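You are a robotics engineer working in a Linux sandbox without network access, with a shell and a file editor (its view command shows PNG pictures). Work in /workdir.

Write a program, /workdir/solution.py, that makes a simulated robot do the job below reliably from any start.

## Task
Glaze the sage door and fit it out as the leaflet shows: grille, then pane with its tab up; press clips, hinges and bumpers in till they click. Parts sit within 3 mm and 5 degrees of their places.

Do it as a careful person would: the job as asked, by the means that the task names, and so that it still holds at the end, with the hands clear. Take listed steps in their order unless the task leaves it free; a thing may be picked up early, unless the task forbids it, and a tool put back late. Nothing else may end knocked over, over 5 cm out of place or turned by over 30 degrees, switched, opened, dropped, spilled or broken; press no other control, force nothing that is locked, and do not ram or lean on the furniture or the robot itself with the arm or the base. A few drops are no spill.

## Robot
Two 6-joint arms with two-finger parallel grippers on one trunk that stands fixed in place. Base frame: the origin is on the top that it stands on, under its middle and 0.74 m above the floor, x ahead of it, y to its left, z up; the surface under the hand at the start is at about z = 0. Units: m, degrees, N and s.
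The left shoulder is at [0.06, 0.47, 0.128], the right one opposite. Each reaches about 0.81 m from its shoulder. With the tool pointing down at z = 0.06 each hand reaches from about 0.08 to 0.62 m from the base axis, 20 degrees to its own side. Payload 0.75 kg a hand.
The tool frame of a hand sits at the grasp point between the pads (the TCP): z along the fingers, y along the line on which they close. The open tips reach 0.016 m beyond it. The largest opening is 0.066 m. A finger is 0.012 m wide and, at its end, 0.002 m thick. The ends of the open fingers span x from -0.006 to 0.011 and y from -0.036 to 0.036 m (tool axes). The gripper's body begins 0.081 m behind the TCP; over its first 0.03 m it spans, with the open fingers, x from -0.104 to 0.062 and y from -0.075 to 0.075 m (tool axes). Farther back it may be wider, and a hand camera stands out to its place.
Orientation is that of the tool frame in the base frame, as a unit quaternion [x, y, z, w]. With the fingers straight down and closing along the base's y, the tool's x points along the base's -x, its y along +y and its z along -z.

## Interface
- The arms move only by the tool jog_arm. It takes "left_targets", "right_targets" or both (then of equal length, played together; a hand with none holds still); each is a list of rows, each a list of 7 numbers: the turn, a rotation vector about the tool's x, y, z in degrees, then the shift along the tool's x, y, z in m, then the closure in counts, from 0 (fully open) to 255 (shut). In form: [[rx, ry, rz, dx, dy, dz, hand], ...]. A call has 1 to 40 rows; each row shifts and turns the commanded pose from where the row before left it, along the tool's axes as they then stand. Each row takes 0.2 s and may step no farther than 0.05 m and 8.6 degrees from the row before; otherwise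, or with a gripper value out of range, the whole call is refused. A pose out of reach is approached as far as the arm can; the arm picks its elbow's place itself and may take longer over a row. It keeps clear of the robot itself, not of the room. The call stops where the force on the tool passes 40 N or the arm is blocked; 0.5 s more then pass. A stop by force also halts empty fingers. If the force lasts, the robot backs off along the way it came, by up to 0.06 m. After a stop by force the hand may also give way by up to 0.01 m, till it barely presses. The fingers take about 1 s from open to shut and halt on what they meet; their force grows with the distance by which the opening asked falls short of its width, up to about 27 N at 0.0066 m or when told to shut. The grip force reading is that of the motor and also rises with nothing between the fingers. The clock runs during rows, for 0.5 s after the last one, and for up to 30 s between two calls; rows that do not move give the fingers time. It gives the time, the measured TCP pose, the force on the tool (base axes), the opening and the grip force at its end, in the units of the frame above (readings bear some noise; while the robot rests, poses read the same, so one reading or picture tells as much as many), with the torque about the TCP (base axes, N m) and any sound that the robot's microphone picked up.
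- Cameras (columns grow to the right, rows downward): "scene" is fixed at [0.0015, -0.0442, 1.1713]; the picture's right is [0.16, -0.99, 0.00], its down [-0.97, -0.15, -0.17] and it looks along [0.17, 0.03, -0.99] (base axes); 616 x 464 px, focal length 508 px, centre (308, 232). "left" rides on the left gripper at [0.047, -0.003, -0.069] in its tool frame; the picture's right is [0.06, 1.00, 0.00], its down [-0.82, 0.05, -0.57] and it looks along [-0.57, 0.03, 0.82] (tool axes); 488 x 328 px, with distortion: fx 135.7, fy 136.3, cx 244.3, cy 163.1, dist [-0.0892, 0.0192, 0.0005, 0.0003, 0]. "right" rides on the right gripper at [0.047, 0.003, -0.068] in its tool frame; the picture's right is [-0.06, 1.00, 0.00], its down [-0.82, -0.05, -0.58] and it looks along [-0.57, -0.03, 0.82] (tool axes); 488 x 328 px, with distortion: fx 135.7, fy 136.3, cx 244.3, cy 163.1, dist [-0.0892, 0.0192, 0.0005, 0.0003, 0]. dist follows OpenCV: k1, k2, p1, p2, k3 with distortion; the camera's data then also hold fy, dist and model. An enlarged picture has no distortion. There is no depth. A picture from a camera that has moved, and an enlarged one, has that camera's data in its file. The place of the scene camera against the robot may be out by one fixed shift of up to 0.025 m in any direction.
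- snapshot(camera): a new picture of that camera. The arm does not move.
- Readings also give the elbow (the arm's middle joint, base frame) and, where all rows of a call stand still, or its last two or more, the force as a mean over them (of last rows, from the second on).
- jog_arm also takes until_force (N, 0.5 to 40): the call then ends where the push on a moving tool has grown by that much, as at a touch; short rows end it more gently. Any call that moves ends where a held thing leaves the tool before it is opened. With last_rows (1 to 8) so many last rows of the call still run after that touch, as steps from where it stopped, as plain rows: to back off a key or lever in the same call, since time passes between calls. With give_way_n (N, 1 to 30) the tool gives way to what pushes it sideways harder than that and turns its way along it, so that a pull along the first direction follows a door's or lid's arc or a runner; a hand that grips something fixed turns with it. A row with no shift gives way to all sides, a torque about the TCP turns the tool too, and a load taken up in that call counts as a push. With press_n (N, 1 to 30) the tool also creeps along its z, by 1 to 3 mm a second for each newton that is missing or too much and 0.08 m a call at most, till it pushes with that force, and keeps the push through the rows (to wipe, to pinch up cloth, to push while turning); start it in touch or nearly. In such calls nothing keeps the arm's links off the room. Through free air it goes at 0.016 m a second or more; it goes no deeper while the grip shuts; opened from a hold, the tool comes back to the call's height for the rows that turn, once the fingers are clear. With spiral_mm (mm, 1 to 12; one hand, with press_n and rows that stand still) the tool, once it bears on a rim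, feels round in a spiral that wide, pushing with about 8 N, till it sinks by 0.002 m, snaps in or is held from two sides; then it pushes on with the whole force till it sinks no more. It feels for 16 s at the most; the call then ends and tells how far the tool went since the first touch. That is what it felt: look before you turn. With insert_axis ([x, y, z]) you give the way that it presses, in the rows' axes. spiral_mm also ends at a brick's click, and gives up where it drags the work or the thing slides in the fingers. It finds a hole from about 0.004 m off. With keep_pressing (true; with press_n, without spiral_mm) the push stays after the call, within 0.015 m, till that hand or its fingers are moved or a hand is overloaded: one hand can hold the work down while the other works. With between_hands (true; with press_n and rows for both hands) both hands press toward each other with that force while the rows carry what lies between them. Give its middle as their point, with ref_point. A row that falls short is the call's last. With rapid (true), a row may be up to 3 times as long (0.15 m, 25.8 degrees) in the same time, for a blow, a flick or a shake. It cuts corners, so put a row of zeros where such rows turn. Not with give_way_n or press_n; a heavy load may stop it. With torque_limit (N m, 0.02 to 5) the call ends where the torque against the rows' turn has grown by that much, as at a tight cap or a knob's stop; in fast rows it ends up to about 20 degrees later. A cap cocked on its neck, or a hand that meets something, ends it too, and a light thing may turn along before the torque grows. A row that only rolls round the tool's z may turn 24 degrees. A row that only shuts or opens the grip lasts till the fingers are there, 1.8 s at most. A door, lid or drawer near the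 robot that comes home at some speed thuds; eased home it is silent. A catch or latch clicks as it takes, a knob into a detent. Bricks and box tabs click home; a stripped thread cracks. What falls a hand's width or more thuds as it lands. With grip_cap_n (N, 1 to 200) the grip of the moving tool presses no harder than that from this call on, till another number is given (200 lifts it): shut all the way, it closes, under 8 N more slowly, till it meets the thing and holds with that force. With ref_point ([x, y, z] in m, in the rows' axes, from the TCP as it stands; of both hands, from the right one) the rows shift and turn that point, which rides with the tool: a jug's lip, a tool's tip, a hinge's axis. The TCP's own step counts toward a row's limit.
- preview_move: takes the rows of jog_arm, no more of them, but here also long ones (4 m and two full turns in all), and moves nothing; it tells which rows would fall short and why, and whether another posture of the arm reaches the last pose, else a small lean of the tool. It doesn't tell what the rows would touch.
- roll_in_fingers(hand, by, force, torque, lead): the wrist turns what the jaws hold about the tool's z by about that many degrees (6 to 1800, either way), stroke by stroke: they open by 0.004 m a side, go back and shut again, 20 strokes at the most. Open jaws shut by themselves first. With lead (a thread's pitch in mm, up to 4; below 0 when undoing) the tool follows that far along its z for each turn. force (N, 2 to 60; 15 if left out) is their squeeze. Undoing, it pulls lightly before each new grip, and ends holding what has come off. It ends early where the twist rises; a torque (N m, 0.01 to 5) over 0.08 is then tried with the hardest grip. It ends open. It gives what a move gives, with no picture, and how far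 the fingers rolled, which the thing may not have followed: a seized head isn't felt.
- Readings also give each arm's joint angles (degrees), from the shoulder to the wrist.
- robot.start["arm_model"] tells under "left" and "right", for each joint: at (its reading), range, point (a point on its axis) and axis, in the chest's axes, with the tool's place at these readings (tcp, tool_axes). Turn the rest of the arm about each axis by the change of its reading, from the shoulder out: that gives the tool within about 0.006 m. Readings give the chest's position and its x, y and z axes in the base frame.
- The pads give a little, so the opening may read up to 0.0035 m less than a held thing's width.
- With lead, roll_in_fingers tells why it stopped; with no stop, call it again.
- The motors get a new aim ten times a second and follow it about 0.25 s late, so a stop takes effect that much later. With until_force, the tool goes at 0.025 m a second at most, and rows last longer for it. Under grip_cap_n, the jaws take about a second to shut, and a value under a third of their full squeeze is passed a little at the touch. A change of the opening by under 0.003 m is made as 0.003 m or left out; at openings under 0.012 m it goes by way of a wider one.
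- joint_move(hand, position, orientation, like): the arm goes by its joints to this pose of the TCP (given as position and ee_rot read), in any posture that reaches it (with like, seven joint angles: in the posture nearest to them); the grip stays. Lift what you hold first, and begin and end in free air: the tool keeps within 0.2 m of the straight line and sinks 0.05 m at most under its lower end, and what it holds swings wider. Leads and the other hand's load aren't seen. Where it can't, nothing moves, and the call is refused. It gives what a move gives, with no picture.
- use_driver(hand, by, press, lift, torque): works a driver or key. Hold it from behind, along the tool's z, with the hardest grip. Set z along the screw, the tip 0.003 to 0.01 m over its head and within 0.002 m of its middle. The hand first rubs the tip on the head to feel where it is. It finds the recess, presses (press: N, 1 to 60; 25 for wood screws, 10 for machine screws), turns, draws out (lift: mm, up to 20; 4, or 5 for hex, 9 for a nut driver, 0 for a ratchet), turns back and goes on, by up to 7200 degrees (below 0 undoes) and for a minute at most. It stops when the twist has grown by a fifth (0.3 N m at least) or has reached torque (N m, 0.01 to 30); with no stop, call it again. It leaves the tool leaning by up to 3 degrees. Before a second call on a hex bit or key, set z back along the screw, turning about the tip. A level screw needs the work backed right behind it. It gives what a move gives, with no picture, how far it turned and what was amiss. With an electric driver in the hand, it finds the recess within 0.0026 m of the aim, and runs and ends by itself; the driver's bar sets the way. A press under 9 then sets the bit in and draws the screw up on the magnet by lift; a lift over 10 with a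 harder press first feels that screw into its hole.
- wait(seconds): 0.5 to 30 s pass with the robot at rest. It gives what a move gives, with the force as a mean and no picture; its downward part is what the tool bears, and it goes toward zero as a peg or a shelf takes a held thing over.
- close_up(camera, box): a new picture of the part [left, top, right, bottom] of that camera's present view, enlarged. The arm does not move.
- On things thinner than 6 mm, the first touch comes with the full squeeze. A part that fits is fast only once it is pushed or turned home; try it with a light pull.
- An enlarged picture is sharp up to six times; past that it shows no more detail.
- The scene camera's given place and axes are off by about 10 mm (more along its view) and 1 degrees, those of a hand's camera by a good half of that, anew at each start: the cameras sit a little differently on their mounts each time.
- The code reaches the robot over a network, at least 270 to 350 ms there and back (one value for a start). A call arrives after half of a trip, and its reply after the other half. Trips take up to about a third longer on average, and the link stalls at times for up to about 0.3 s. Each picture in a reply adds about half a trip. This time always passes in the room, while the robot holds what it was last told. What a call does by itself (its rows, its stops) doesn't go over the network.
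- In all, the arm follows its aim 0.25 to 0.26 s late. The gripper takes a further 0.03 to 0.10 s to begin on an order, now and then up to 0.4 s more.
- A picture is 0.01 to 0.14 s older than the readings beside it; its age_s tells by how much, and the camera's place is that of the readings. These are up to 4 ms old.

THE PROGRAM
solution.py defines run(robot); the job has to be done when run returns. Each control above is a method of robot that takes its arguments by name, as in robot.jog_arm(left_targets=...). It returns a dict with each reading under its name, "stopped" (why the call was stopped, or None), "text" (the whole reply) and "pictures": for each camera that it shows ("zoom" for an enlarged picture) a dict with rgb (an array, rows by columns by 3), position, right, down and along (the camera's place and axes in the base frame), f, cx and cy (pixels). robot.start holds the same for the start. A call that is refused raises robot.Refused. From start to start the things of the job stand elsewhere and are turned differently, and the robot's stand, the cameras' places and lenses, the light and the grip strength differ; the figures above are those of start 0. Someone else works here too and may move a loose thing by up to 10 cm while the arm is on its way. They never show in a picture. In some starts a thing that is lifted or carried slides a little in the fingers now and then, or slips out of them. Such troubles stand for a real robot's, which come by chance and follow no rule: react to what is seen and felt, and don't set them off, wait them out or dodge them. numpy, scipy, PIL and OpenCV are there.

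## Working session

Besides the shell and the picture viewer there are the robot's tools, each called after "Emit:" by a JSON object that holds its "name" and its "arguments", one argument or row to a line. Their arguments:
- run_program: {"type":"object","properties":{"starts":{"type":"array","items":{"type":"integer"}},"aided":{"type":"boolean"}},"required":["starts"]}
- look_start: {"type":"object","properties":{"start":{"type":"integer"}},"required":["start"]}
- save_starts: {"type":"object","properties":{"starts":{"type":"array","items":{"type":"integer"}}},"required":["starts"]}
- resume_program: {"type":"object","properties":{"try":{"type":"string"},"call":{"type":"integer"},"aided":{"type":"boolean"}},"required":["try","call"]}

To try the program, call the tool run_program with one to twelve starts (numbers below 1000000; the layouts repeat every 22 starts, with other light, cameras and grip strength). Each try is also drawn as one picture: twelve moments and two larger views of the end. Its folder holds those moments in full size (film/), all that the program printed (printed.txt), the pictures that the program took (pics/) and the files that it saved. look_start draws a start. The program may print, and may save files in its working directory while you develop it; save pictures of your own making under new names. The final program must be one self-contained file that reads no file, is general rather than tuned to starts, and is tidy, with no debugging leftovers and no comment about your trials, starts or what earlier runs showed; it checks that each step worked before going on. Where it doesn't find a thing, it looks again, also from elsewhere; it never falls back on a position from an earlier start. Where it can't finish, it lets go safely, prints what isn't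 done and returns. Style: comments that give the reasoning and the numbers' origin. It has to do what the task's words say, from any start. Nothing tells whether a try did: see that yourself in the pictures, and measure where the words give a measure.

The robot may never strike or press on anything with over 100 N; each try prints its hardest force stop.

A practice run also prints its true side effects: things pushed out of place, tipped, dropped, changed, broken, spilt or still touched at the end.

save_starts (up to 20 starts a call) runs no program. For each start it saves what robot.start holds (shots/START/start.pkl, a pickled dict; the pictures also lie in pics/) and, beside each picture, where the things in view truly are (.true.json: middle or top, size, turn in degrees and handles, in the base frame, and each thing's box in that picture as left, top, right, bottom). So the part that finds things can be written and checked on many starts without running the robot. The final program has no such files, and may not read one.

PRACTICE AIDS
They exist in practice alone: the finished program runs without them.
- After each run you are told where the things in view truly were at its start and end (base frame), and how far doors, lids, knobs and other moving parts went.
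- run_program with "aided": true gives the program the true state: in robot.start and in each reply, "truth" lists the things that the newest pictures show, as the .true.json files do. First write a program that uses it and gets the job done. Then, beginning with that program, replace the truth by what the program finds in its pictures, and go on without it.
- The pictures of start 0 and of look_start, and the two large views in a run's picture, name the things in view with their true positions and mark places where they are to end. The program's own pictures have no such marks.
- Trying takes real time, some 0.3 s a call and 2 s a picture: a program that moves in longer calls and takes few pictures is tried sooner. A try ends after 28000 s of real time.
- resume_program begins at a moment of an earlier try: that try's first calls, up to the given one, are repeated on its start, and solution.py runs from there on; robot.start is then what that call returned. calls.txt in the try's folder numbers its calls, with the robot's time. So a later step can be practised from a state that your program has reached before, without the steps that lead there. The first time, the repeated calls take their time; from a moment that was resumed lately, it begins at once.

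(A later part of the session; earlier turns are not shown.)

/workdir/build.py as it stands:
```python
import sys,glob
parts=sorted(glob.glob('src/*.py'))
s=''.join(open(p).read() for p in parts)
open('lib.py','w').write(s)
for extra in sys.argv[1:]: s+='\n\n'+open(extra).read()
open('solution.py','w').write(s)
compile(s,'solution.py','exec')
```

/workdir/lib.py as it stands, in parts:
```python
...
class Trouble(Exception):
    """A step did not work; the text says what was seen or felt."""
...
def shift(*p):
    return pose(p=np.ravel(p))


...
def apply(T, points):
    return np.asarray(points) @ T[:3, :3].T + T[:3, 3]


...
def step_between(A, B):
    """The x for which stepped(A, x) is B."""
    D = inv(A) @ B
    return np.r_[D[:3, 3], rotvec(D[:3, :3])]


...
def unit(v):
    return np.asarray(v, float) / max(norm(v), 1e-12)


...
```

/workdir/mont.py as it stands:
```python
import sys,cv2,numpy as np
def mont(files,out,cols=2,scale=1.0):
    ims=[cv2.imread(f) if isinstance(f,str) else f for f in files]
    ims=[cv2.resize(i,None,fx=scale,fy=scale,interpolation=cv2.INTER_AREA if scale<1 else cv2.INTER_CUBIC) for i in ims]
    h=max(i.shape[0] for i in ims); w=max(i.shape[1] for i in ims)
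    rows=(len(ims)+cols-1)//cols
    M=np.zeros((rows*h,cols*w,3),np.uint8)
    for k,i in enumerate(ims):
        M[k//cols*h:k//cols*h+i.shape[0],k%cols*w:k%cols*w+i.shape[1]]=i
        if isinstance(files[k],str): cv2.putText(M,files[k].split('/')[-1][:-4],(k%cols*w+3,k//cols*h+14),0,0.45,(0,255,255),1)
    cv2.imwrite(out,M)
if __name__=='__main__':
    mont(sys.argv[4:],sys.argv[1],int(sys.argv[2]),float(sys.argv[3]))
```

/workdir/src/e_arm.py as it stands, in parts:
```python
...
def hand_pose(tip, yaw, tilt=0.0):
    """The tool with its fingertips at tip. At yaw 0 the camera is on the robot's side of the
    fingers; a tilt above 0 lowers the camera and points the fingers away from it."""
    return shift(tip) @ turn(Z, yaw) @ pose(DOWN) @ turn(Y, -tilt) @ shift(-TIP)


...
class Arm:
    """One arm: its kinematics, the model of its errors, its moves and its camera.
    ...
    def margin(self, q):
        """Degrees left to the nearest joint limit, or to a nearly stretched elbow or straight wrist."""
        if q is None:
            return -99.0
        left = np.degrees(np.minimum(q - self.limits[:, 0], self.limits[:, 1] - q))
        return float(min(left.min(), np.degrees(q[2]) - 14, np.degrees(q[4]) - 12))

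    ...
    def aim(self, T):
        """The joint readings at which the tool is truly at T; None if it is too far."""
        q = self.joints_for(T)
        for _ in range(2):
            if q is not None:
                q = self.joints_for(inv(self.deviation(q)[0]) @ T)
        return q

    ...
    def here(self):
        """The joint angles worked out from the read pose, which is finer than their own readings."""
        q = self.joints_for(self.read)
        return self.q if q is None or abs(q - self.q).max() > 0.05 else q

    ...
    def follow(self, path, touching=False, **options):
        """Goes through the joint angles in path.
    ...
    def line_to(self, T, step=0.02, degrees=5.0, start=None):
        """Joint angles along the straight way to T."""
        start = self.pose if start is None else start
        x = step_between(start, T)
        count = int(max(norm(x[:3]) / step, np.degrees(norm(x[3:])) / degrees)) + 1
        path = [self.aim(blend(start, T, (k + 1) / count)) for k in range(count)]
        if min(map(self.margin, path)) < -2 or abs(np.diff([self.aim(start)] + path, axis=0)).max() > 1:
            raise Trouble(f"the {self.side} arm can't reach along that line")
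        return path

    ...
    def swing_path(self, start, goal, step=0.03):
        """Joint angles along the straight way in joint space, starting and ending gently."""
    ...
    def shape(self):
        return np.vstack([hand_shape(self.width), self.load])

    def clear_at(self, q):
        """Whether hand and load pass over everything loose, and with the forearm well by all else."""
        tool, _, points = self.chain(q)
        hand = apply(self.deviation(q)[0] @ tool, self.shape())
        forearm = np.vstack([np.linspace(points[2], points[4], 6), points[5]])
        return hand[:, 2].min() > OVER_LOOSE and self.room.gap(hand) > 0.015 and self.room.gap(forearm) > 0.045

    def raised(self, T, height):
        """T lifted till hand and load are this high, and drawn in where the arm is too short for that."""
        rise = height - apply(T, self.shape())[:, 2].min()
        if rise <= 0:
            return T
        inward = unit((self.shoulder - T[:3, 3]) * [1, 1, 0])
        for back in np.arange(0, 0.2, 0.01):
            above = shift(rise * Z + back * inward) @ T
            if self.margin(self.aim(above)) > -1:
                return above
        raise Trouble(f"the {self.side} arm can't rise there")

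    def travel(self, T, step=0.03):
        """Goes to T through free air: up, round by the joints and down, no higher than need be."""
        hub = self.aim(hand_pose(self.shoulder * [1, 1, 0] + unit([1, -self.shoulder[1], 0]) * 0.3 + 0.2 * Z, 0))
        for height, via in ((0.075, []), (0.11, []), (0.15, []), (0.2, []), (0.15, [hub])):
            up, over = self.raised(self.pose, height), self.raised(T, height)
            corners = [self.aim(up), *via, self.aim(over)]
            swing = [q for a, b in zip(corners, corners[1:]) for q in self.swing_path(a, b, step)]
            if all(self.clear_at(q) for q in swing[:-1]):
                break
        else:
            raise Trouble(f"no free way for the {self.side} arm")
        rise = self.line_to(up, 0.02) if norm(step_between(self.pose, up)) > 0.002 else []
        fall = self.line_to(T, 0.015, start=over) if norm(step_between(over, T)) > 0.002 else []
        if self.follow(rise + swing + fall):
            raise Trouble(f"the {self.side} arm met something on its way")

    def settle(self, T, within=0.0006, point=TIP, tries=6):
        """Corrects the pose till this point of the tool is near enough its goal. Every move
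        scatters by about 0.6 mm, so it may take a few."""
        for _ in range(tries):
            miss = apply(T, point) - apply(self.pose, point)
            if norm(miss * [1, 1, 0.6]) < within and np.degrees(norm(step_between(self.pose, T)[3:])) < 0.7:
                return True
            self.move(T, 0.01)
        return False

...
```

Emit:
{"name": "run_program", "arguments": {
  "starts": [22,28],
  "aided": true
}}

```text
start 22: the program ran to its end; ended at 260 s after 128 calls; force stops 0; side effects: none; picture: runs/019_start22/film.png
truly, at the start (base frame, m): glazing grille middle [0.427, 0.325, 0.025], turned -13.0 degrees; acrylic pane middle [0.468, 0.496, 0.036], turned -13.0 degrees; glazing clip middle [0.406, -0.212, 0.009], turned -149.0 degrees; glazing clip middle [0.358, -0.326, 0.018], turned 125.0 degrees; glazing clip middle [0.144, -0.337, 0.009], turned -29.0 degrees; glazing clip middle [0.276, -0.511, 0.009], turned -132.0 degrees; press-in hinge middle [0.118, -0.236, 0.014], turned -55.0 degrees; press-in hinge middle [0.293, -0.413, 0.023], turned -46.0 degrees; stem bumper middle [0.178, -0.077, 0.006], turned 175.0 degrees; stem bumper middle [0.254, -0.235, 0.015], turned 174.0 degrees; sage door middle [0.335, -0.005, 0.04], turned -90.0 degrees; fittings board middle [0.321, -0.334, 0.014], turned -90.0 degrees; leaflet middle [0.635, -0.132, 0.133], turned -83.0 degrees
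truly, at the end (base frame, m): glazing grille middle [0.427, 0.325, 0.025], turned -13.0 degrees; acrylic pane middle [0.468, 0.496, 0.036], turned -13.0 degrees; glazing clip middle [0.406, -0.212, 0.009], turned -149.0 degrees; glazing clip middle [0.358, -0.326, 0.018], turned 125.0 degrees; glazing clip middle [0.144, -0.337, 0.009], turned -29.0 degrees; glazing clip middle [0.276, -0.511, 0.009], turned -132.0 degrees; press-in hinge middle [0.118, -0.236, 0.014], turned -55.0 degrees; press-in hinge middle [0.293, -0.413, 0.023], turned -46.0 degrees; stem bumper middle [0.178, -0.077, 0.006], turned 175.0 degrees; stem bumper middle [0.254, -0.235, 0.015], turned 174.0 degrees; glazing rest middle [0.448, 0.41, 0.011], turned -103.0 degrees; fittings board middle [0.321, -0.334, 0.014], turned -90.0 degrees

start 28: the program ran to its end; ended at 280 s after 128 calls; force stops 0; side effects: none; picture: runs/019_start28/film.png
truly, at the start (base frame, m): glazing grille middle [0.351, 0.322, 0.025], turned 6.0 degrees; acrylic pane middle [0.334, 0.497, 0.036], turned 6.0 degrees; glazing clip middle [0.353, -0.456, 0.009], turned 113.0 degrees; glazing clip middle [0.141, -0.339, 0.009], turned 26.0 degrees; glazing clip middle [0.3, -0.237, 0.018], turned -14.0 degrees; glazing clip middle [0.225, -0.479, 0.009], turned -80.0 degrees; press-in hinge middle [0.45, -0.352, 0.016], turned 105.0 degrees; press-in hinge middle [0.098, -0.174, 0.014], turned -163.0 degrees; stem bumper middle [0.353, -0.112, 0.018], turned 114.0 degrees; stem bumper middle [0.027, -0.217, 0.006], turned 123.0 degrees; glazing rest middle [0.342, 0.409, 0.011], turned -84.0 degrees; fittings board middle [0.315, -0.34, 0.014], turned -90.0 degrees; sage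 door middle [0.335, -0.005, 0.04], turned -90.0 degrees
truly, at the end (base frame, m): glazing grille middle [0.351, 0.322, 0.025], turned 6.0 degrees; acrylic pane middle [0.334, 0.497, 0.036], turned 6.0 degrees; glazing clip middle [0.353, -0.456, 0.009], turned 113.0 degrees; glazing clip middle [0.141, -0.339, 0.009], turned 26.0 degrees; glazing clip middle [0.3, -0.237, 0.018], turned -14.0 degrees; glazing clip middle [0.225, -0.479, 0.009], turned -80.0 degrees; press-in hinge middle [0.45, -0.352, 0.016], turned 105.0 degrees; press-in hinge middle [0.098, -0.174, 0.014], turned -163.0 degrees; stem bumper middle [0.353, -0.112, 0.018], turned 114.0 degrees; stem bumper middle [0.027, -0.217, 0.006], turned 123.0 degrees; glazing rest middle [0.342, 0.409, 0.011], turned -84.0 degrees; fittings board middle [0.315, -0.34, 0.014], turned -90.0 degrees
```

```bash
cd /workdir && grep -v '^door' runs/019_start22/log.txt | cut -c1-400; grep -v '^door' runs/019_start28/log.txt | cut -c1-200; grep -c "out of reach" runs/019_start2*/mycalls.txt; python3 vw.py 'runs/019_start28/v*survey.pkl' 4 0.8
```

```text
truth type [{'name': 'glazing grille', 'centre': [0.427, 0.325, 0.025], 'size': [0.234, 0.144, 0.008], 'yaw': -13.0, 'tilt': 0, 'foot_top_z': [0.021, 0.029]}, {'name': 'acrylic pane', 'centre': [0.468, 0.496, 0.036], 'size': [0.234, 0.144, 0.03], 'yaw': -13.0, 'tilt': 0, 'foot_top_z': [0.021, 0.051]}, {'name':
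saved at 53
truth type [{'name': 'glazing grille', 'centre': [0.351, 0.322, 0.025], 'size': [0.234, 0.144, 0.008], 'yaw': 6.0, 'tilt': 0, 'foot_top_z': [0.021, 0.029]}, {'name': 'acrylic pane', 'centre': [0.334, 
saved at 53
runs/019_start22/mycalls.txt:0
runs/019_start28/mycalls.txt:0
```

View /workdir/tmp/a.png

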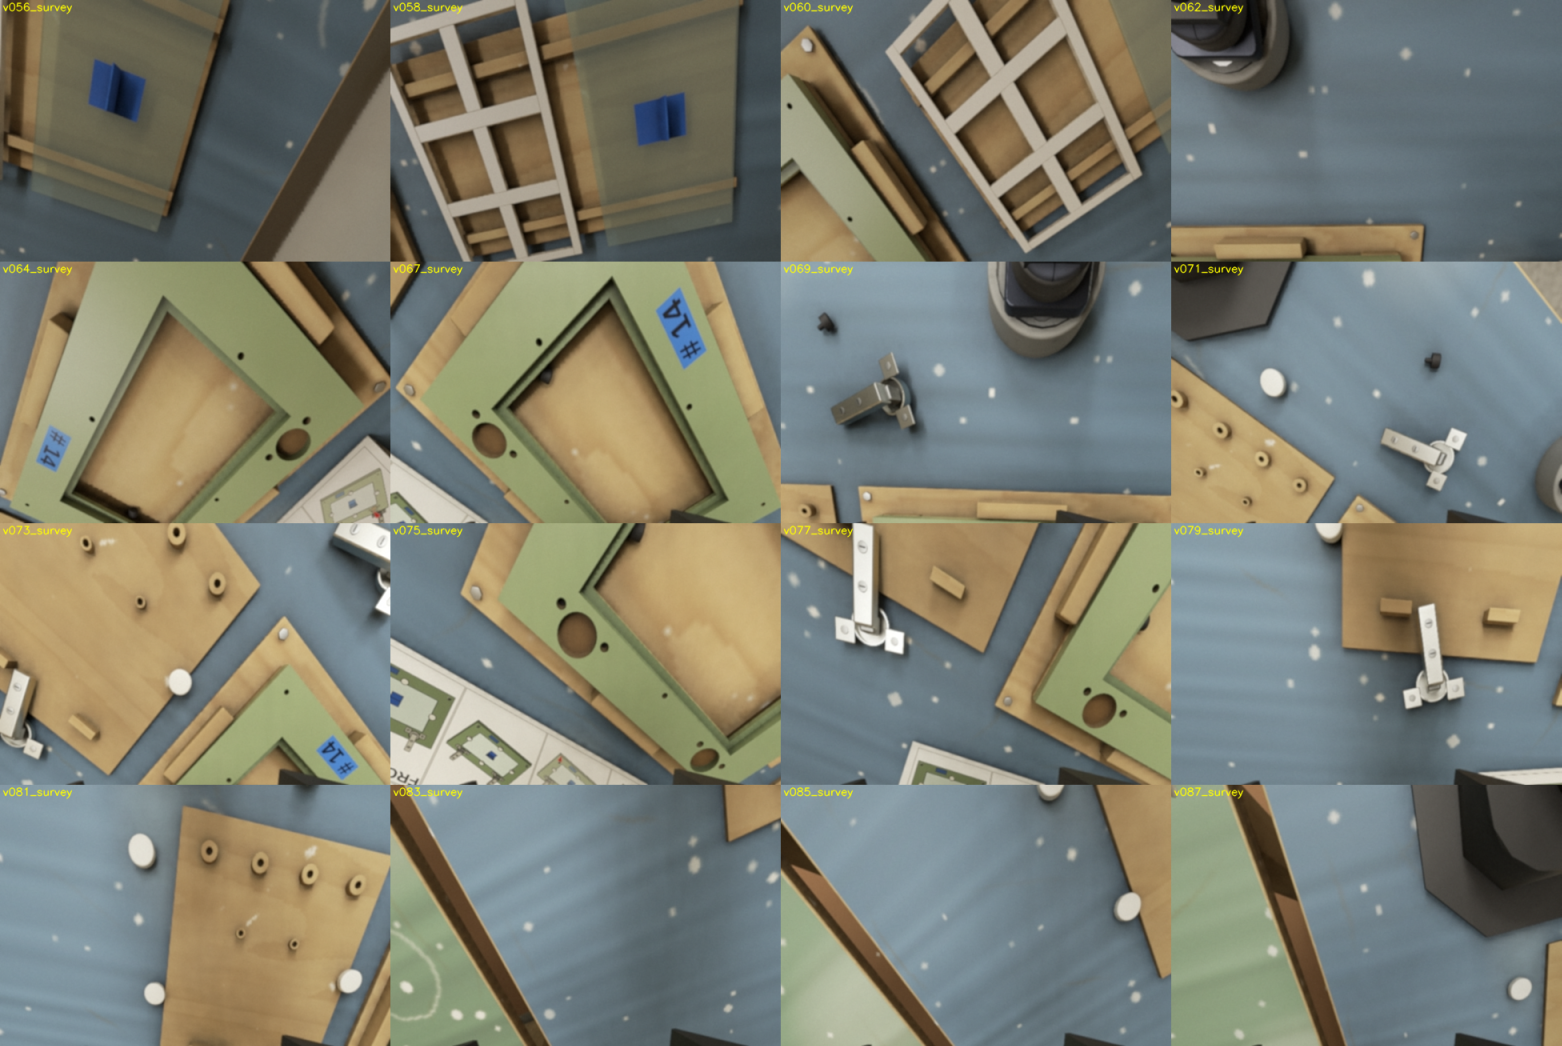

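```bash
cd /workdir
python3 mont.py tmp/a.png 3 1 shots/2/pics/000_scene.png shots/20/pics/000_scene.png shots/4/pics/000_scene.png shots/9/pics/000_scene.png shots/13/pics/000_scene.png shots/18/pics/000_scene.png
```

```text
(no output)
```

View /workdir/tmp/a.png

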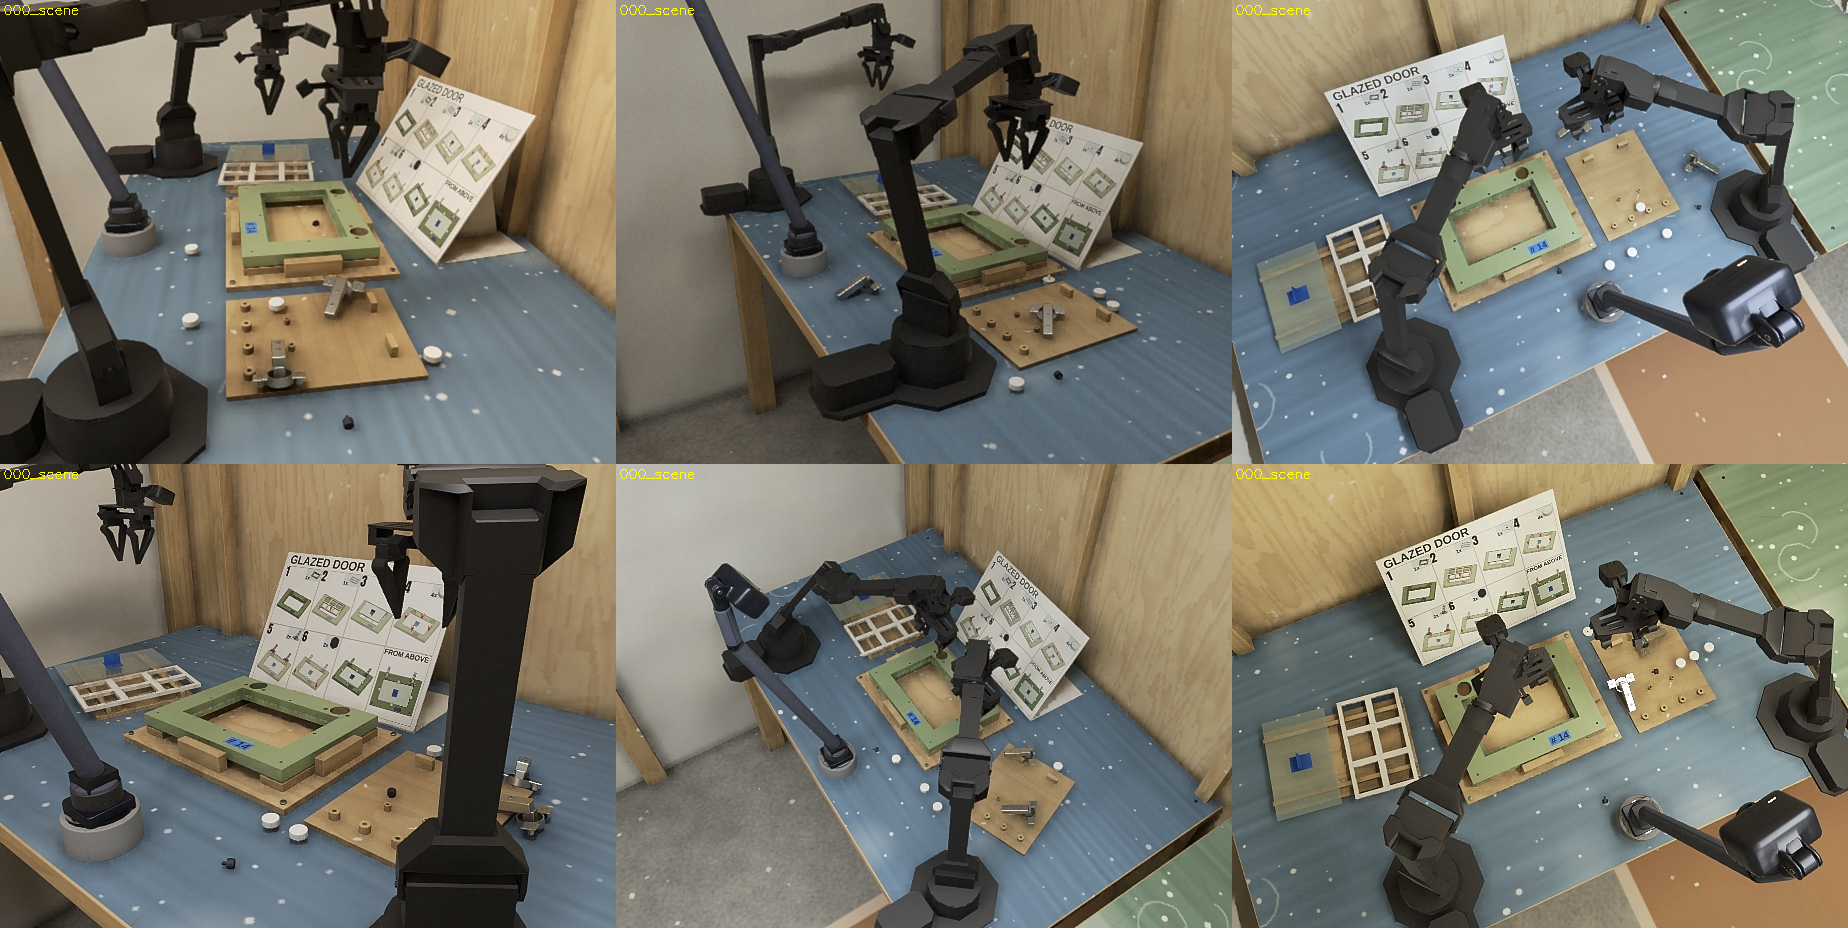

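Emit:
{"name": "run_program", "arguments": {
  "starts": [23,24,25,26,27,29,30,31,32,33],
  "aided": true
}}

```text
start 23: the program ran to its end; ended at 275 s after 128 calls; force stops 0; side effects: none; picture: runs/020_start23/film.png
truly, at the start (base frame, m): glazing grille middle [0.349, 0.414, 0.025], turned -6.0 degrees; acrylic pane middle [0.367, 0.589, 0.036], turned -6.0 degrees; glazing clip middle [0.232, -0.252, 0.018], turned 79.0 degrees; glazing clip middle [0.132, 0.042, 0.009], turned 65.0 degrees; glazing clip middle [0.133, -0.333, 0.009], turned -148.0 degrees; glazing clip middle [0.364, -0.223, 0.018], turned 61.0 degrees; press-in hinge middle [0.439, -0.227, 0.023], turned 160.0 degrees; press-in hinge middle [0.132, -0.064, 0.014], turned 51.0 degrees; stem bumper middle [0.302, -0.342, 0.015], turned -27.0 degrees; stem bumper middle [0.378, -0.383, 0.015], turned -3.0 degrees; sage door middle [0.335, 0.095, 0.04], turned -90.0 degrees; fittings board middle [0.359, -0.275, 0.014], turned -104.0 degrees; leaflet middle [0.642, 0.119, 0.133], turned -85.0 degrees
truly, at the end (base frame, m): glazing grille middle [0.349, 0.414, 0.025], turned -6.0 degrees; acrylic pane middle [0.367, 0.589, 0.036], turned -6.0 degrees; glazing clip middle [0.232, -0.252, 0.018], turned 79.0 degrees; glazing clip middle [0.132, 0.042, 0.009], turned 65.0 degrees; glazing clip middle [0.133, -0.333, 0.009], turned -148.0 degrees; glazing clip middle [0.364, -0.223, 0.018], turned 61.0 degrees; press-in hinge middle [0.439, -0.227, 0.023], turned 160.0 degrees; press-in hinge middle [0.132, -0.064, 0.014], turned 51.0 degrees; stem bumper middle [0.302, -0.342, 0.015], turned -27.0 degrees; stem bumper middle [0.378, -0.383, 0.015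], turned -3.0 degrees; glazing rest middle [0.358, 0.501, 0.011], turned -96.0 degrees; fittings board middle [0.359, -0.275, 0.014], turned -104.0 degrees

start 24: the program ran to its end; ended at 101 s after 49 calls; force stops 0; side effects: none; picture: runs/020_start24/film.png
truly, at the start (base frame, m): glazing grille middle [0.291, 0.311, 0.025], turned -6.0 degrees; acrylic pane middle [0.308, 0.486, 0.036], turned -6.0 degrees; glazing clip middle [0.263, -0.275, 0.018], turned 104.0 degrees; glazing clip middle [0.121, -0.058, 0.009], turned 164.0 degrees; glazing clip middle [0.462, -0.412, 0.009], turned -5.0 degrees; press-in hinge middle [0.359, -0.274, 0.023], turned 152.0 degrees; press-in hinge middle [0.254, -0.408, 0.023], turned -3.0 degrees; stem bumper middle [0.368, 0.005, 0.018], turned 40.0 degrees; stem bumper middle [0.325, -0.502, 0.006], turned -93.0 degrees; sage door middle [0.335, -0.005, 0.04], turned -90.0 degrees; fittings board middle [0.315, -0.34, 0.014], turned -90.0 degrees; leaflet middle [0.634, 0.055, 0.133], turned -83.0 degrees; glazing rest middle [0.3, 0.398, 0.011], turned -96.0 degrees
truly, at the end (base frame, m): glazing grille middle [0.291, 0.311, 0.025], turned -6.0 degrees; acrylic pane middle [0.308, 0.486, 0.036], turned -6.0 degrees; glazing clip middle [0.263, -0.275, 0.018], turned 104.0 degrees; glazing clip middle [0.121, -0.058, 0.009], turned 164.0 degrees; glazing clip middle [0.462, -0.412, 0.009], turned -5.0 degrees; glazing clip middle [0.133, -0.285, 0.009], turned -139.0 degrees; press-in hinge middle [0.359, -0.274, 0.023], turned 152.0 degrees; press-in hinge middle [0.254, -0.408, 0.023], turned -3.0 degrees; stem bumper middle [0.368, 0.005, 0.018], turned 40.0 degrees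; stem bumper middle [0.325, -0.502, 0.006], turned -93.0 degrees; sage door middle [0.335, -0.005, 0.04], turned -90.0 degrees; glazing rest middle [0.3, 0.398, 0.011], turned -96.0 degrees; leaflet middle [0.634, 0.055, 0.133], turned -83.0 degrees; fittings board middle [0.315, -0.34, 0.014], turned -90.0 degrees
^^^^^^^^^^^^^^^^^^^^^^^^^^^^^
  File "solution.py", line 891, in look_from
    return self.use(arm).travel(T)
           ~~~~~~~~~~~~~~~~~~~~^^^
  File "solution.py", line 697, in travel
    swing = [q for a, b in zip(corners, corners[1:]) for q in self.swing_path(a, b, step)]
                                                              ~~~~~~~~~~~~~~~^^^^^^^^^^^^
  File "solution.py", line 661, in swing_path
    tools = [self.chain(start + (goal - start) * s)[0] for s in share]
                                 ~~~~~^~~~~~~
TypeError: unsupported operand type(s) for -: 'float' and 'NoneType'

start 25: the program ran to its end; ended at 273 s after 128 calls; force stops 0; side effects: none; picture: runs/020_start25/film.png
truly, at the start (base frame, m): glazing grille middle [0.384, 0.417, 0.025], turned 11.0 degrees; acrylic pane middle [0.35, 0.59, 0.036], turned 11.0 degrees; glazing clip middle [0.203, -0.406, 0.009], turned 45.0 degrees; glazing clip middle [0.14, -0.248, 0.009], turned -102.0 degrees; glazing clip middle [0.357, -0.119, 0.009], turned 51.0 degrees; glazing clip middle [0.424, -0.265, 0.018], turned 60.0 degrees; press-in hinge middle [0.333, -0.319, 0.023], turned -117.0 degrees; press-in hinge middle [0.155, -0.157, 0.015], turned 88.0 degrees; stem bumper middle [0.14, -0.217, 0.006], turned -96.0 degrees; sage door middle [0.335, 0.095, 0.04], turned -90.0 degrees; fittings board middle [0.315, -0.24, 0.014], turned -90.0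 degrees; leaflet middle [0.643, 0.154, 0.133], turned -88.0 degrees
truly, at the end (base frame, m): glazing grille middle [0.384, 0.417, 0.025], turned 11.0 degrees; acrylic pane middle [0.35, 0.59, 0.036], turned 11.0 degrees; glazing clip middle [0.203, -0.406, 0.009], turned 45.0 degrees; glazing clip middle [0.14, -0.248, 0.009], turned -102.0 degrees; glazing clip middle [0.357, -0.119, 0.009], turned 51.0 degrees; glazing clip middle [0.424, -0.265, 0.018], turned 60.0 degrees; press-in hinge middle [0.333, -0.319, 0.023], turned -117.0 degrees; press-in hinge middle [0.155, -0.157, 0.015], turned 88.0 degrees; stem bumper middle [0.534, -0.376, 0.006], turned 17.0 degrees; glazing rest middle [0.367, 0.503, 0.011], turned -79.0 degrees; fittings board middle [0.315, -0.24, 0.014], turned -90.0 degrees

start 26: the program ran to its end; ended at 296 s after 128 calls; force stops 0; side effects: none; picture: runs/020_start26/film.png
truly, at the start (base frame, m): glazing grille middle [0.32, 0.485, 0.025], turned -1.0 degrees; acrylic pane middle [0.323, 0.661, 0.036], turned -1.0 degrees; glazing clip middle [0.078, -0.057, 0.009], turned -137.0 degrees; glazing clip middle [0.084, -0.123, 0.009], turned 170.0 degrees; glazing clip middle [0.091, -0.228, 0.009], turned -116.0 degrees; glazing clip middle [0.18, -0.198, 0.018], turned 108.0 degrees; press-in hinge middle [0.217, -0.409, 0.014], turned 134.0 degrees; press-in hinge middle [0.466, -0.142, 0.014], turned 6.0 degrees; sage door middle [0.285, 0.145, 0.04], turned -90.0 degrees; fittings board middle [0.265, -0.19, 0.014], turned -90.0 degrees; leaflet middle [0.581, 0.19, 0.133], turned -93.0 degrees
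truly, at the end (base frame, m): glazing grille middle [0.32, 0.485, 0.025], turned -1.0 degrees; acrylic pane middle [0.323, 0.661, 0.036], turned -1.0 degrees; glazing clip middle [0.078, -0.057, 0.009], turned -137.0 degrees; glazing clip middle [0.084, -0.123, 0.009], turned 170.0 degrees; glazing clip middle [0.091, -0.228, 0.009], turned -116.0 degrees; glazing clip middle [0.18, -0.198, 0.018], turned 108.0 degrees; press-in hinge middle [0.217, -0.409, 0.014], turned 134.0 degrees; press-in hinge middle [0.466, -0.142, 0.014], turned 6.0 degrees; glazing rest middle [0.322, 0.573, 0.011], turned -91.0 degrees; fittings board middle [0.265, -0.19, 0.014], turned -90.0 degrees

start 27: the program ran to its end; ended at 289 s after 128 calls; force stops 0; side effects: none; picture: runs/020_start27/film.png
truly, at the start (base frame, m): glazing grille middle [0.355, 0.447, 0.025], turned 25.0 degrees; acrylic pane middle [0.28, 0.606, 0.036], turned 25.0 degrees; glazing clip middle [0.137, -0.048, 0.009], turned 48.0 degrees; glazing clip middle [0.133, -0.272, 0.009], turned 83.0 degrees; glazing clip middle [0.127, -0.317, 0.009], turned 31.0 degrees; glazing clip middle [0.117, -0.203, 0.009], turned 65.0 degrees; press-in hinge middle [0.468, -0.181, 0.015], turned -141.0 degrees; press-in hinge middle [0.258, -0.384, 0.016], turned -86.0 degrees; stem bumper middle [0.314, -0.351, 0.015], turned 89.0 degrees; stem bumper middle [0.103, -0.122, 0.006], turned -162.0 degrees; sage door middle [0.335, 0.095, 0.04], turned -90.0 degrees; fittings board middle [0.318, -0.256, 0.014], turned -84.0 degrees; leaflet middle [0.642, -0.013, 0.133], turned -88.0 degrees
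truly, at the end (base frame, m): glazing grille middle [0.355, 0.447, 0.025], turned 25.0 degrees; acrylic pane middle [0.28, 0.606, 0.036], turned 25.0 degrees; glazing clip middle [0.137, -0.048, 0.009], turned 48.0 degrees; glazing clip middle [0.133, -0.272, 0.009], turned 83.0 degrees; glazing clip middle [0.127, -0.317, 0.009], turned 31.0 degrees; glazing clip middle [0.117, -0.203, 0.009], turned 65.0 degrees; press-in hinge middle [0.468, -0.181, 0.015], turned -141.0 degrees; press-in hinge middle [0.258, -0.384, 0.016], turned -86.0 degrees; stem bumper middle [0.314, -0.351, 0.015], turned 89.0 degrees; stem bumper middle [0.103, -0.122, 0.006], turned -162.0 degrees; glazing rest middle [0.318, 0.527, 0.011], turned -65.0 degrees; fittings board middle [0.318, -0.256, 0.014], turned -84.0 degrees

start 29: the program ran to its end; ended at 271 s after 128 calls; force stops 0; side effects: none; picture: runs/020_start29/film.png
truly, at the start (base frame, m): glazing grille middle [0.404, 0.428, 0.025], turned 16.0 degrees; acrylic pane middle [0.356, 0.597, 0.036], turned 16.0 degrees; glazing clip middle [0.131, -0.279, 0.009], turned 54.0 degrees; glazing clip middle [0.463, -0.133, 0.009], turned 9.0 degrees; glazing clip middle [0.347, -0.258, 0.018], turned 165.0 degrees; glazing clip middle [0.163, -0.354, 0.009], turned -158.0 degrees; press-in hinge middle [0.157, -0.153, 0.016], turned -133.0 degrees; press-in hinge middle [0.441, -0.279, 0.023], turned 101.0 degrees; stem bumper middle [0.351, -0.402, 0.006], turned -128.0 degrees; stem bumper middle [0.197, -0.048, 0.018], turned 142.0 degrees; sage door middle [0.335, 0.095, 0.04], turned -90.0 degrees; fittings board middle [0.315, -0.24, 0.014], turned -90.0 degrees; leaflet middle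 [0.625, 0.049, 0.133], turned -87.0 degrees
truly, at the end (base frame, m): glazing grille middle [0.404, 0.428, 0.025], turned 16.0 degrees; acrylic pane middle [0.356, 0.597, 0.036], turned 16.0 degrees; glazing clip middle [0.131, -0.279, 0.009], turned 54.0 degrees; glazing clip middle [0.463, -0.133, 0.009], turned 9.0 degrees; glazing clip middle [0.347, -0.258, 0.018], turned 165.0 degrees; glazing clip middle [0.163, -0.354, 0.009], turned -158.0 degrees; press-in hinge middle [0.157, -0.153, 0.016], turned -133.0 degrees; press-in hinge middle [0.441, -0.279, 0.023], turned 101.0 degrees; stem bumper middle [0.351, -0.402, 0.006], turned -128.0 degrees; stem bumper middle [0.197, -0.048, 0.018], turned 142.0 degrees; glazing rest middle [0.38, 0.512, 0.011], turned -74.0 degrees; fittings board middle [0.315, -0.24, 0.014], turned -90.0 degrees

start 30: the program ran to its end; ended at 273 s after 128 calls; force stops 0; side effects: none; picture: runs/020_start30/film.png
truly, at the start (base frame, m): glazing grille middle [0.238, 0.218, 0.025], turned -18.0 degrees; acrylic pane middle [0.291, 0.386, 0.036], turned -18.0 degrees; glazing clip middle [0.117, -0.151, 0.009], turned -121.0 degrees; glazing clip middle [0.189, -0.317, 0.009], turned -21.0 degrees; glazing clip middle [0.311, -0.557, 0.009], turned 113.0 degrees; glazing clip middle [0.223, -0.603, 0.009], turned 30.0 degrees; press-in hinge middle [0.033, -0.291, 0.014], turned 54.0 degrees; press-in hinge middle [0.386, -0.482, 0.023], turned -178.0 degrees; stem bumper middle [0.232, -0.361, 0.015], turned 170.0 degrees; glazing rest middle [0.264, 0.302, 0.011], turned -108.0 degrees; sage door middle [0.335, -0.105, 0.04], turned -90.0 degrees; fittings board middle [0.315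, -0.44, 0.014], turned -90.0 degrees
truly, at the end (base frame, m): glazing grille middle [0.238, 0.218, 0.025], turned -18.0 degrees; acrylic pane middle [0.291, 0.386, 0.036], turned -18.0 degrees; glazing clip middle [0.117, -0.151, 0.009], turned -121.0 degrees; glazing clip middle [0.189, -0.317, 0.009], turned -21.0 degrees; glazing clip middle [0.311, -0.557, 0.009], turned 113.0 degrees; glazing clip middle [0.223, -0.603, 0.009], turned 30.0 degrees; press-in hinge middle [0.033, -0.291, 0.014], turned 54.0 degrees; press-in hinge middle [0.386, -0.482, 0.023], turned -178.0 degrees; stem bumper middle [0.232, -0.361, 0.015], turned 170.0 degrees; glazing rest middle [0.264, 0.302, 0.011], turned -108.0 degrees; fittings board middle [0.315, -0.44, 0.014], turned -90.0 degrees; sage door middle [0.335, -0.105, 0.04], turned -90.0 degrees

start 31: the program ran to its end; ended at 270 s after 128 calls; force stops 0; side effects: none; picture: runs/020_start31/film.png
truly, at the start (base frame, m): glazing grille middle [0.319, 0.396, 0.025], turned -18.0 degrees; acrylic pane middle [0.373, 0.563, 0.036], turned -18.0 degrees; glazing clip middle [0.462, -0.225, 0.009], turned -4.0 degrees; glazing clip middle [0.156, -0.203, 0.009], turned 61.0 degrees; glazing clip middle [0.304, -0.408, 0.009], turned 23.0 degrees; glazing clip middle [0.153, -0.156, 0.009], turned -123.0 degrees; press-in hinge middle [0.37, -0.395, 0.016], turned 0.0 degrees; press-in hinge middle [0.481, -0.362, 0.014], turned -76.0 degrees; stem bumper middle [0.062, -0.173, 0.006], turned -53.0 degrees; stem bumper middle [0.31, -0.243, 0.016], turned -70.0 degrees; glazing rest middle [0.346, 0.48, 0.011], turned -108.0 degrees; fittings board middle [0.315, -0.29, 0.014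], turned -90.0 degrees
truly, at the end (base frame, m): glazing grille middle [0.319, 0.396, 0.025], turned -18.0 degrees; acrylic pane middle [0.373, 0.563, 0.036], turned -18.0 degrees; glazing clip middle [0.462, -0.225, 0.009], turned -4.0 degrees; glazing clip middle [0.156, -0.203, 0.009], turned 61.0 degrees; glazing clip middle [0.304, -0.408, 0.009], turned 23.0 degrees; glazing clip middle [0.153, -0.156, 0.009], turned -123.0 degrees; press-in hinge middle [0.37, -0.395, 0.016], turned 0.0 degrees; press-in hinge middle [0.481, -0.362, 0.014], turned -76.0 degrees; stem bumper middle [0.062, -0.173, 0.006], turned -53.0 degrees; stem bumper middle [0.31, -0.243, 0.016], turned -70.0 degrees; glazing rest middle [0.346, 0.48, 0.011], turned -108.0 degrees; fittings board middle [0.315, -0.29, 0.014], turned -90.0 degrees

start 32: the program ran to its end; ended at 267 s after 128 calls; force stops 0; side effects: none; picture: runs/020_start32/film.png
truly, at the start (base frame, m): glazing grille middle [0.333, 0.209, 0.025], turned -9.0 degrees; acrylic pane middle [0.361, 0.383, 0.036], turned -9.0 degrees; glazing clip middle [0.418, -0.556, 0.009], turned -115.0 degrees; glazing clip middle [0.297, -0.369, 0.018], turned 13.0 degrees; glazing clip middle [0.13, -0.187, 0.009], turned -26.0 degrees; glazing clip middle [0.338, -0.513, 0.018], turned 38.0 degrees; press-in hinge middle [0.447, -0.41, 0.025], turned 40.0 degrees; press-in hinge middle [0.256, -0.619, 0.014], turned 25.0 degrees; stem bumper middle [0.166, -0.606, 0.006], turned -18.0 degrees; stem bumper middle [0.249, -0.326, 0.008], turned 95.0 degrees; glazing rest middle [0.347, 0.296, 0.011], turned -99.0 degrees; fittings board middle [0.315, -0.44, 0.014], turned -90.0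 degrees; sage door middle [0.335, -0.105, 0.04], turned -90.0 degrees
truly, at the end (base frame, m): glazing grille middle [0.333, 0.209, 0.025], turned -9.0 degrees; acrylic pane middle [0.361, 0.383, 0.036], turned -9.0 degrees; glazing clip middle [0.418, -0.556, 0.009], turned -115.0 degrees; glazing clip middle [0.297, -0.369, 0.018], turned 13.0 degrees; glazing clip middle [0.13, -0.187, 0.009], turned -26.0 degrees; glazing clip middle [0.338, -0.513, 0.018], turned 38.0 degrees; press-in hinge middle [0.447, -0.41, 0.025], turned 40.0 degrees; press-in hinge middle [0.256, -0.619, 0.014], turned 25.0 degrees; stem bumper middle [0.166, -0.606, 0.006], turned -18.0 degrees; stem bumper middle [0.249, -0.326, 0.008], turned 95.0 degrees; glazing rest middle [0.347, 0.296, 0.011], turned -99.0 degrees; fittings board middle [0.315, -0.44, 0.014], turned -90.0 degrees; sage door middle [0.335, -0.105, 0.04], turned -90.0 degrees

start 33: the program ran to its end; ended at 284 s after 128 calls; force stops 0; side effects: none; picture: runs/020_start33/film.png
truly, at the start (base frame, m): glazing grille middle [0.357, 0.423, 0.025], turned 25.0 degrees; acrylic pane middle [0.282, 0.582, 0.036], turned 25.0 degrees; glazing clip middle [0.299, -0.368, 0.009], turned -28.0 degrees; glazing clip middle [0.185, -0.366, 0.009], turned 110.0 degrees; glazing clip middle [0.303, -0.122, 0.013], turned 62.0 degrees; glazing clip middle [0.254, -0.34, 0.018], turned -70.0 degrees; press-in hinge middle [0.031, -0.169, 0.014], turned 40.0 degrees; press-in hinge middle [0.355, -0.244, 0.023], turned 50.0 degrees; stem bumper middle [0.284, 0.133, 0.018], turned -90.0 degrees; sage door middle [0.335, 0.095, 0.04], turned -90.0 degrees; fittings board middle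 [0.315, -0.24, 0.014], turned -90.0 degrees; leaflet middle [0.636, 0.015, 0.133], turned -94.0 degrees
truly, at the end (base frame, m): glazing grille middle [0.357, 0.423, 0.025], turned 25.0 degrees; acrylic pane middle [0.282, 0.582, 0.036], turned 25.0 degrees; glazing clip middle [0.299, -0.368, 0.009], turned -28.0 degrees; glazing clip middle [0.185, -0.366, 0.009], turned 110.0 degrees; glazing clip middle [0.303, -0.122, 0.013], turned 62.0 degrees; glazing clip middle [0.254, -0.34, 0.018], turned -70.0 degrees; press-in hinge middle [0.031, -0.169, 0.014], turned 40.0 degrees; press-in hinge middle [0.355, -0.244, 0.023], turned 50.0 degrees; stem bumper middle [0.284, 0.133, 0.018], turned -90.0 degrees; glazing rest middle [0.32, 0.503, 0.011], turned -65.0 degrees; fittings board middle [0.315, -0.24, 0.014], turned -90.0 degrees
```

```bash
cd /workdir && python3 - <<'E'
p='src/e_arm.py'; s=open(p).read()
a=s.index("    def raised"); b=s.index("    def settle")
s=s[:a]+'''    def raised(self, T, height):
        """T lifted till hand and load are this high, and drawn in where the arm is too short for that."""
        rise = height - apply(T, self.shape())[:, 2].min()
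        if rise <= 0:
            return T
        inward = unit((self.shoulder - T[:3, 3]) * [1, 1, 0])
        for back in np.arange(0, 0.2, 0.01):
            above = shift(rise * Z + back * inward) @ T
            if self.margin(self.aim(above)) > -1:
                return above
        raise Trouble(f"the {self.side} arm can't rise there")

    def travel(self, T, step=0.03):
        """Goes to T through free air: up, round by the joints and down, no higher than need be."""
        start = self.pose
        hub = self.aim(hand_pose(self.shoulder * [1, 1, 0] + unit([1, -self.shoulder[1], 0]) * 0.3 + 0.2 * Z, 0))
        for height, via in ((0.075, []), (0.11, []), (0.15, []), (0.2, []), (0.15, [hub])):
            up, over = self.raised(start, height), self.raised(T, height)
            rise = [] if up is start else self.line_to(up, 0.02)
            corners = [rise[-1] if rise else self.here(), *via, self.aim(over)]
            swing = [q for a, b in zip(corners, corners[1:]) for q in self.swing_path(a, b, step)]
            if all(self.clear_at(q) for q in swing[:-1]):
                break
        else:
            raise Trouble(f"no free way for the {self.side} arm")
        if self.follow(rise + swing + ([] if over is T else self.line_to(T, 0.015, start=over))):
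            raise Trouble(f"the {self.side} arm met something on its way")

'''+s[b:]
s=s.replace('''        start = self.pose if start is None else start
        x = step_between(start, T)
''','''        first, start = (self.here(), self.pose) if start is None else (self.aim(start), start)
        x = step_between(start, T)
''').replace("np.diff([self.aim(start)] + path, axis=0)).max() > 1","np.diff([first] + path, axis=0)).max() > 1")
open(p,'w').write(s)
E
python3 build.py dev.py exp6.py; grep -hv '^door\|^truth\|^saved' runs/020*/log.txt | cut -c1-150 | head -30; grep -c "out of reach" runs/020*/mycalls.txt; grep -h '^door' runs/020_start24/log.txt
```

```text
Traceback (most recent call last):
  File "solution.py", line 1006, in run
    cell=Cell(robot); cell.set_up(); save_state(cell); say('saved at',robot.n)
                      ~~~~~~~~~~~^^
  File "solution.py", line 947, in set_up
    self.calibrate(arm)
    ~~~~~~~~~~~~~~^^^^^
  File "solution.py", line 934, in calibrate
    self.look_from(arm, apply(self.door, (x, y * own, 0)), distance, -yaw * own, tilt)
    ~~~~~~~~~~~~~~^^^^^^^^^^^^^^^^^^^^^^^^^^^^^^^^^^^^^^^^^^^^^^^^^^^^^^^^^^^^^^^^^^^^
  File "solution.py", line 891, in look_from
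    return self.use(arm).travel(T)
           ~~~~~~~~~~~~~~~~~~~~^^^
  File "solution.py", line 697, in travel
    swing = [q for a, b in zip(corners, corners[1:]) for q in self.swing_path(a, b, step)]
                                                              ~~~~~~~~~~~~~~~^^^^^^^^^^^^
  File "solution.py", line 661, in swing_path
    tools = [self.chain(start + (goal - start) * s)[0] for s in share]
                                 ~~~~~^~~~~~~
TypeError: unsupported operand type(s) for -: 'float' and 'NoneType'

runs/020_start23/mycalls.txt:0
runs/020_start24/mycalls.txt:0
runs/020_start25/mycalls.txt:0
runs/020_start26/mycalls.txt:0
runs/020_start27/mycalls.txt:0
runs/020_start29/mycalls.txt:0
runs/020_start30/mycalls.txt:0
runs/020_start31/mycalls.txt:0
runs/020_start32/mycalls.txt:0
runs/020_start33/mycalls.txt:0
door left 18 share 0.948 472 mm [ 3.52 -0.15  3.59] deg [-1.61  1.36 -1.51]
door left 20 share 0.970 457 mm [0.91 0.79 0.17] deg [0.04 0.08 0.01]
door left 22 share 0.995 373 mm [-0.11 -0.05  0.32] deg [-0.17  0.31 -0.  ]
door left 24 share 0.997 309 mm [-0.49 -0.09 -0.32] deg [-0.09  0.03 -0.09]
door left 26 share 0.996 262 mm [-0.24 -0.1   0.24] deg [-0.12 -0.03 -0.01]
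door left 28 share 0.980 400 mm [-0.82  0.34 -0.18] deg [-0.03  0.08 -0.02]
door left 30 share 0.996 281 mm [0.13 0.13 0.24] deg [-0.01  0.12 -0.02]
door left 32 share 0.959 510 mm [-0.01 -0.18  0.69] deg [-0.12 -0.02 -0.01]
door left 34 share 0.995 392 mm [ 0.05 -0.05 -0.23] deg [-0.04  0.13  0.02]
door right 37 share 0.929 431 mm [ -2.31 -11.35  -2.62] deg [-1.54 -0.23  0.84]
door right 39 share 0.944 418 mm [-0.2   0.41  0.38] deg [-0.26 -0.11  0.11]
door right 41 share 0.901 353 mm [0.26 0.01 0.09] deg [-0.15  0.26 -0.11]
door right 43 share 0.933 304 mm [-0.49 -0.12 -0.1 ] deg [-0.02  0.04  0.02]
door right 45 share 0.932 276 mm [-0.07  0.23  0.13] deg [ 0.19 -0.01 -0.01]
door right 47 share 0.932 371 mm [ 0.1  -0.52 -0.45] deg [-0.   -0.04 -0.07]
door right 49 share 0.862 232 mm [-0.99 -0.8   0.44] deg [-0.07  0.14 -0.  ]
```

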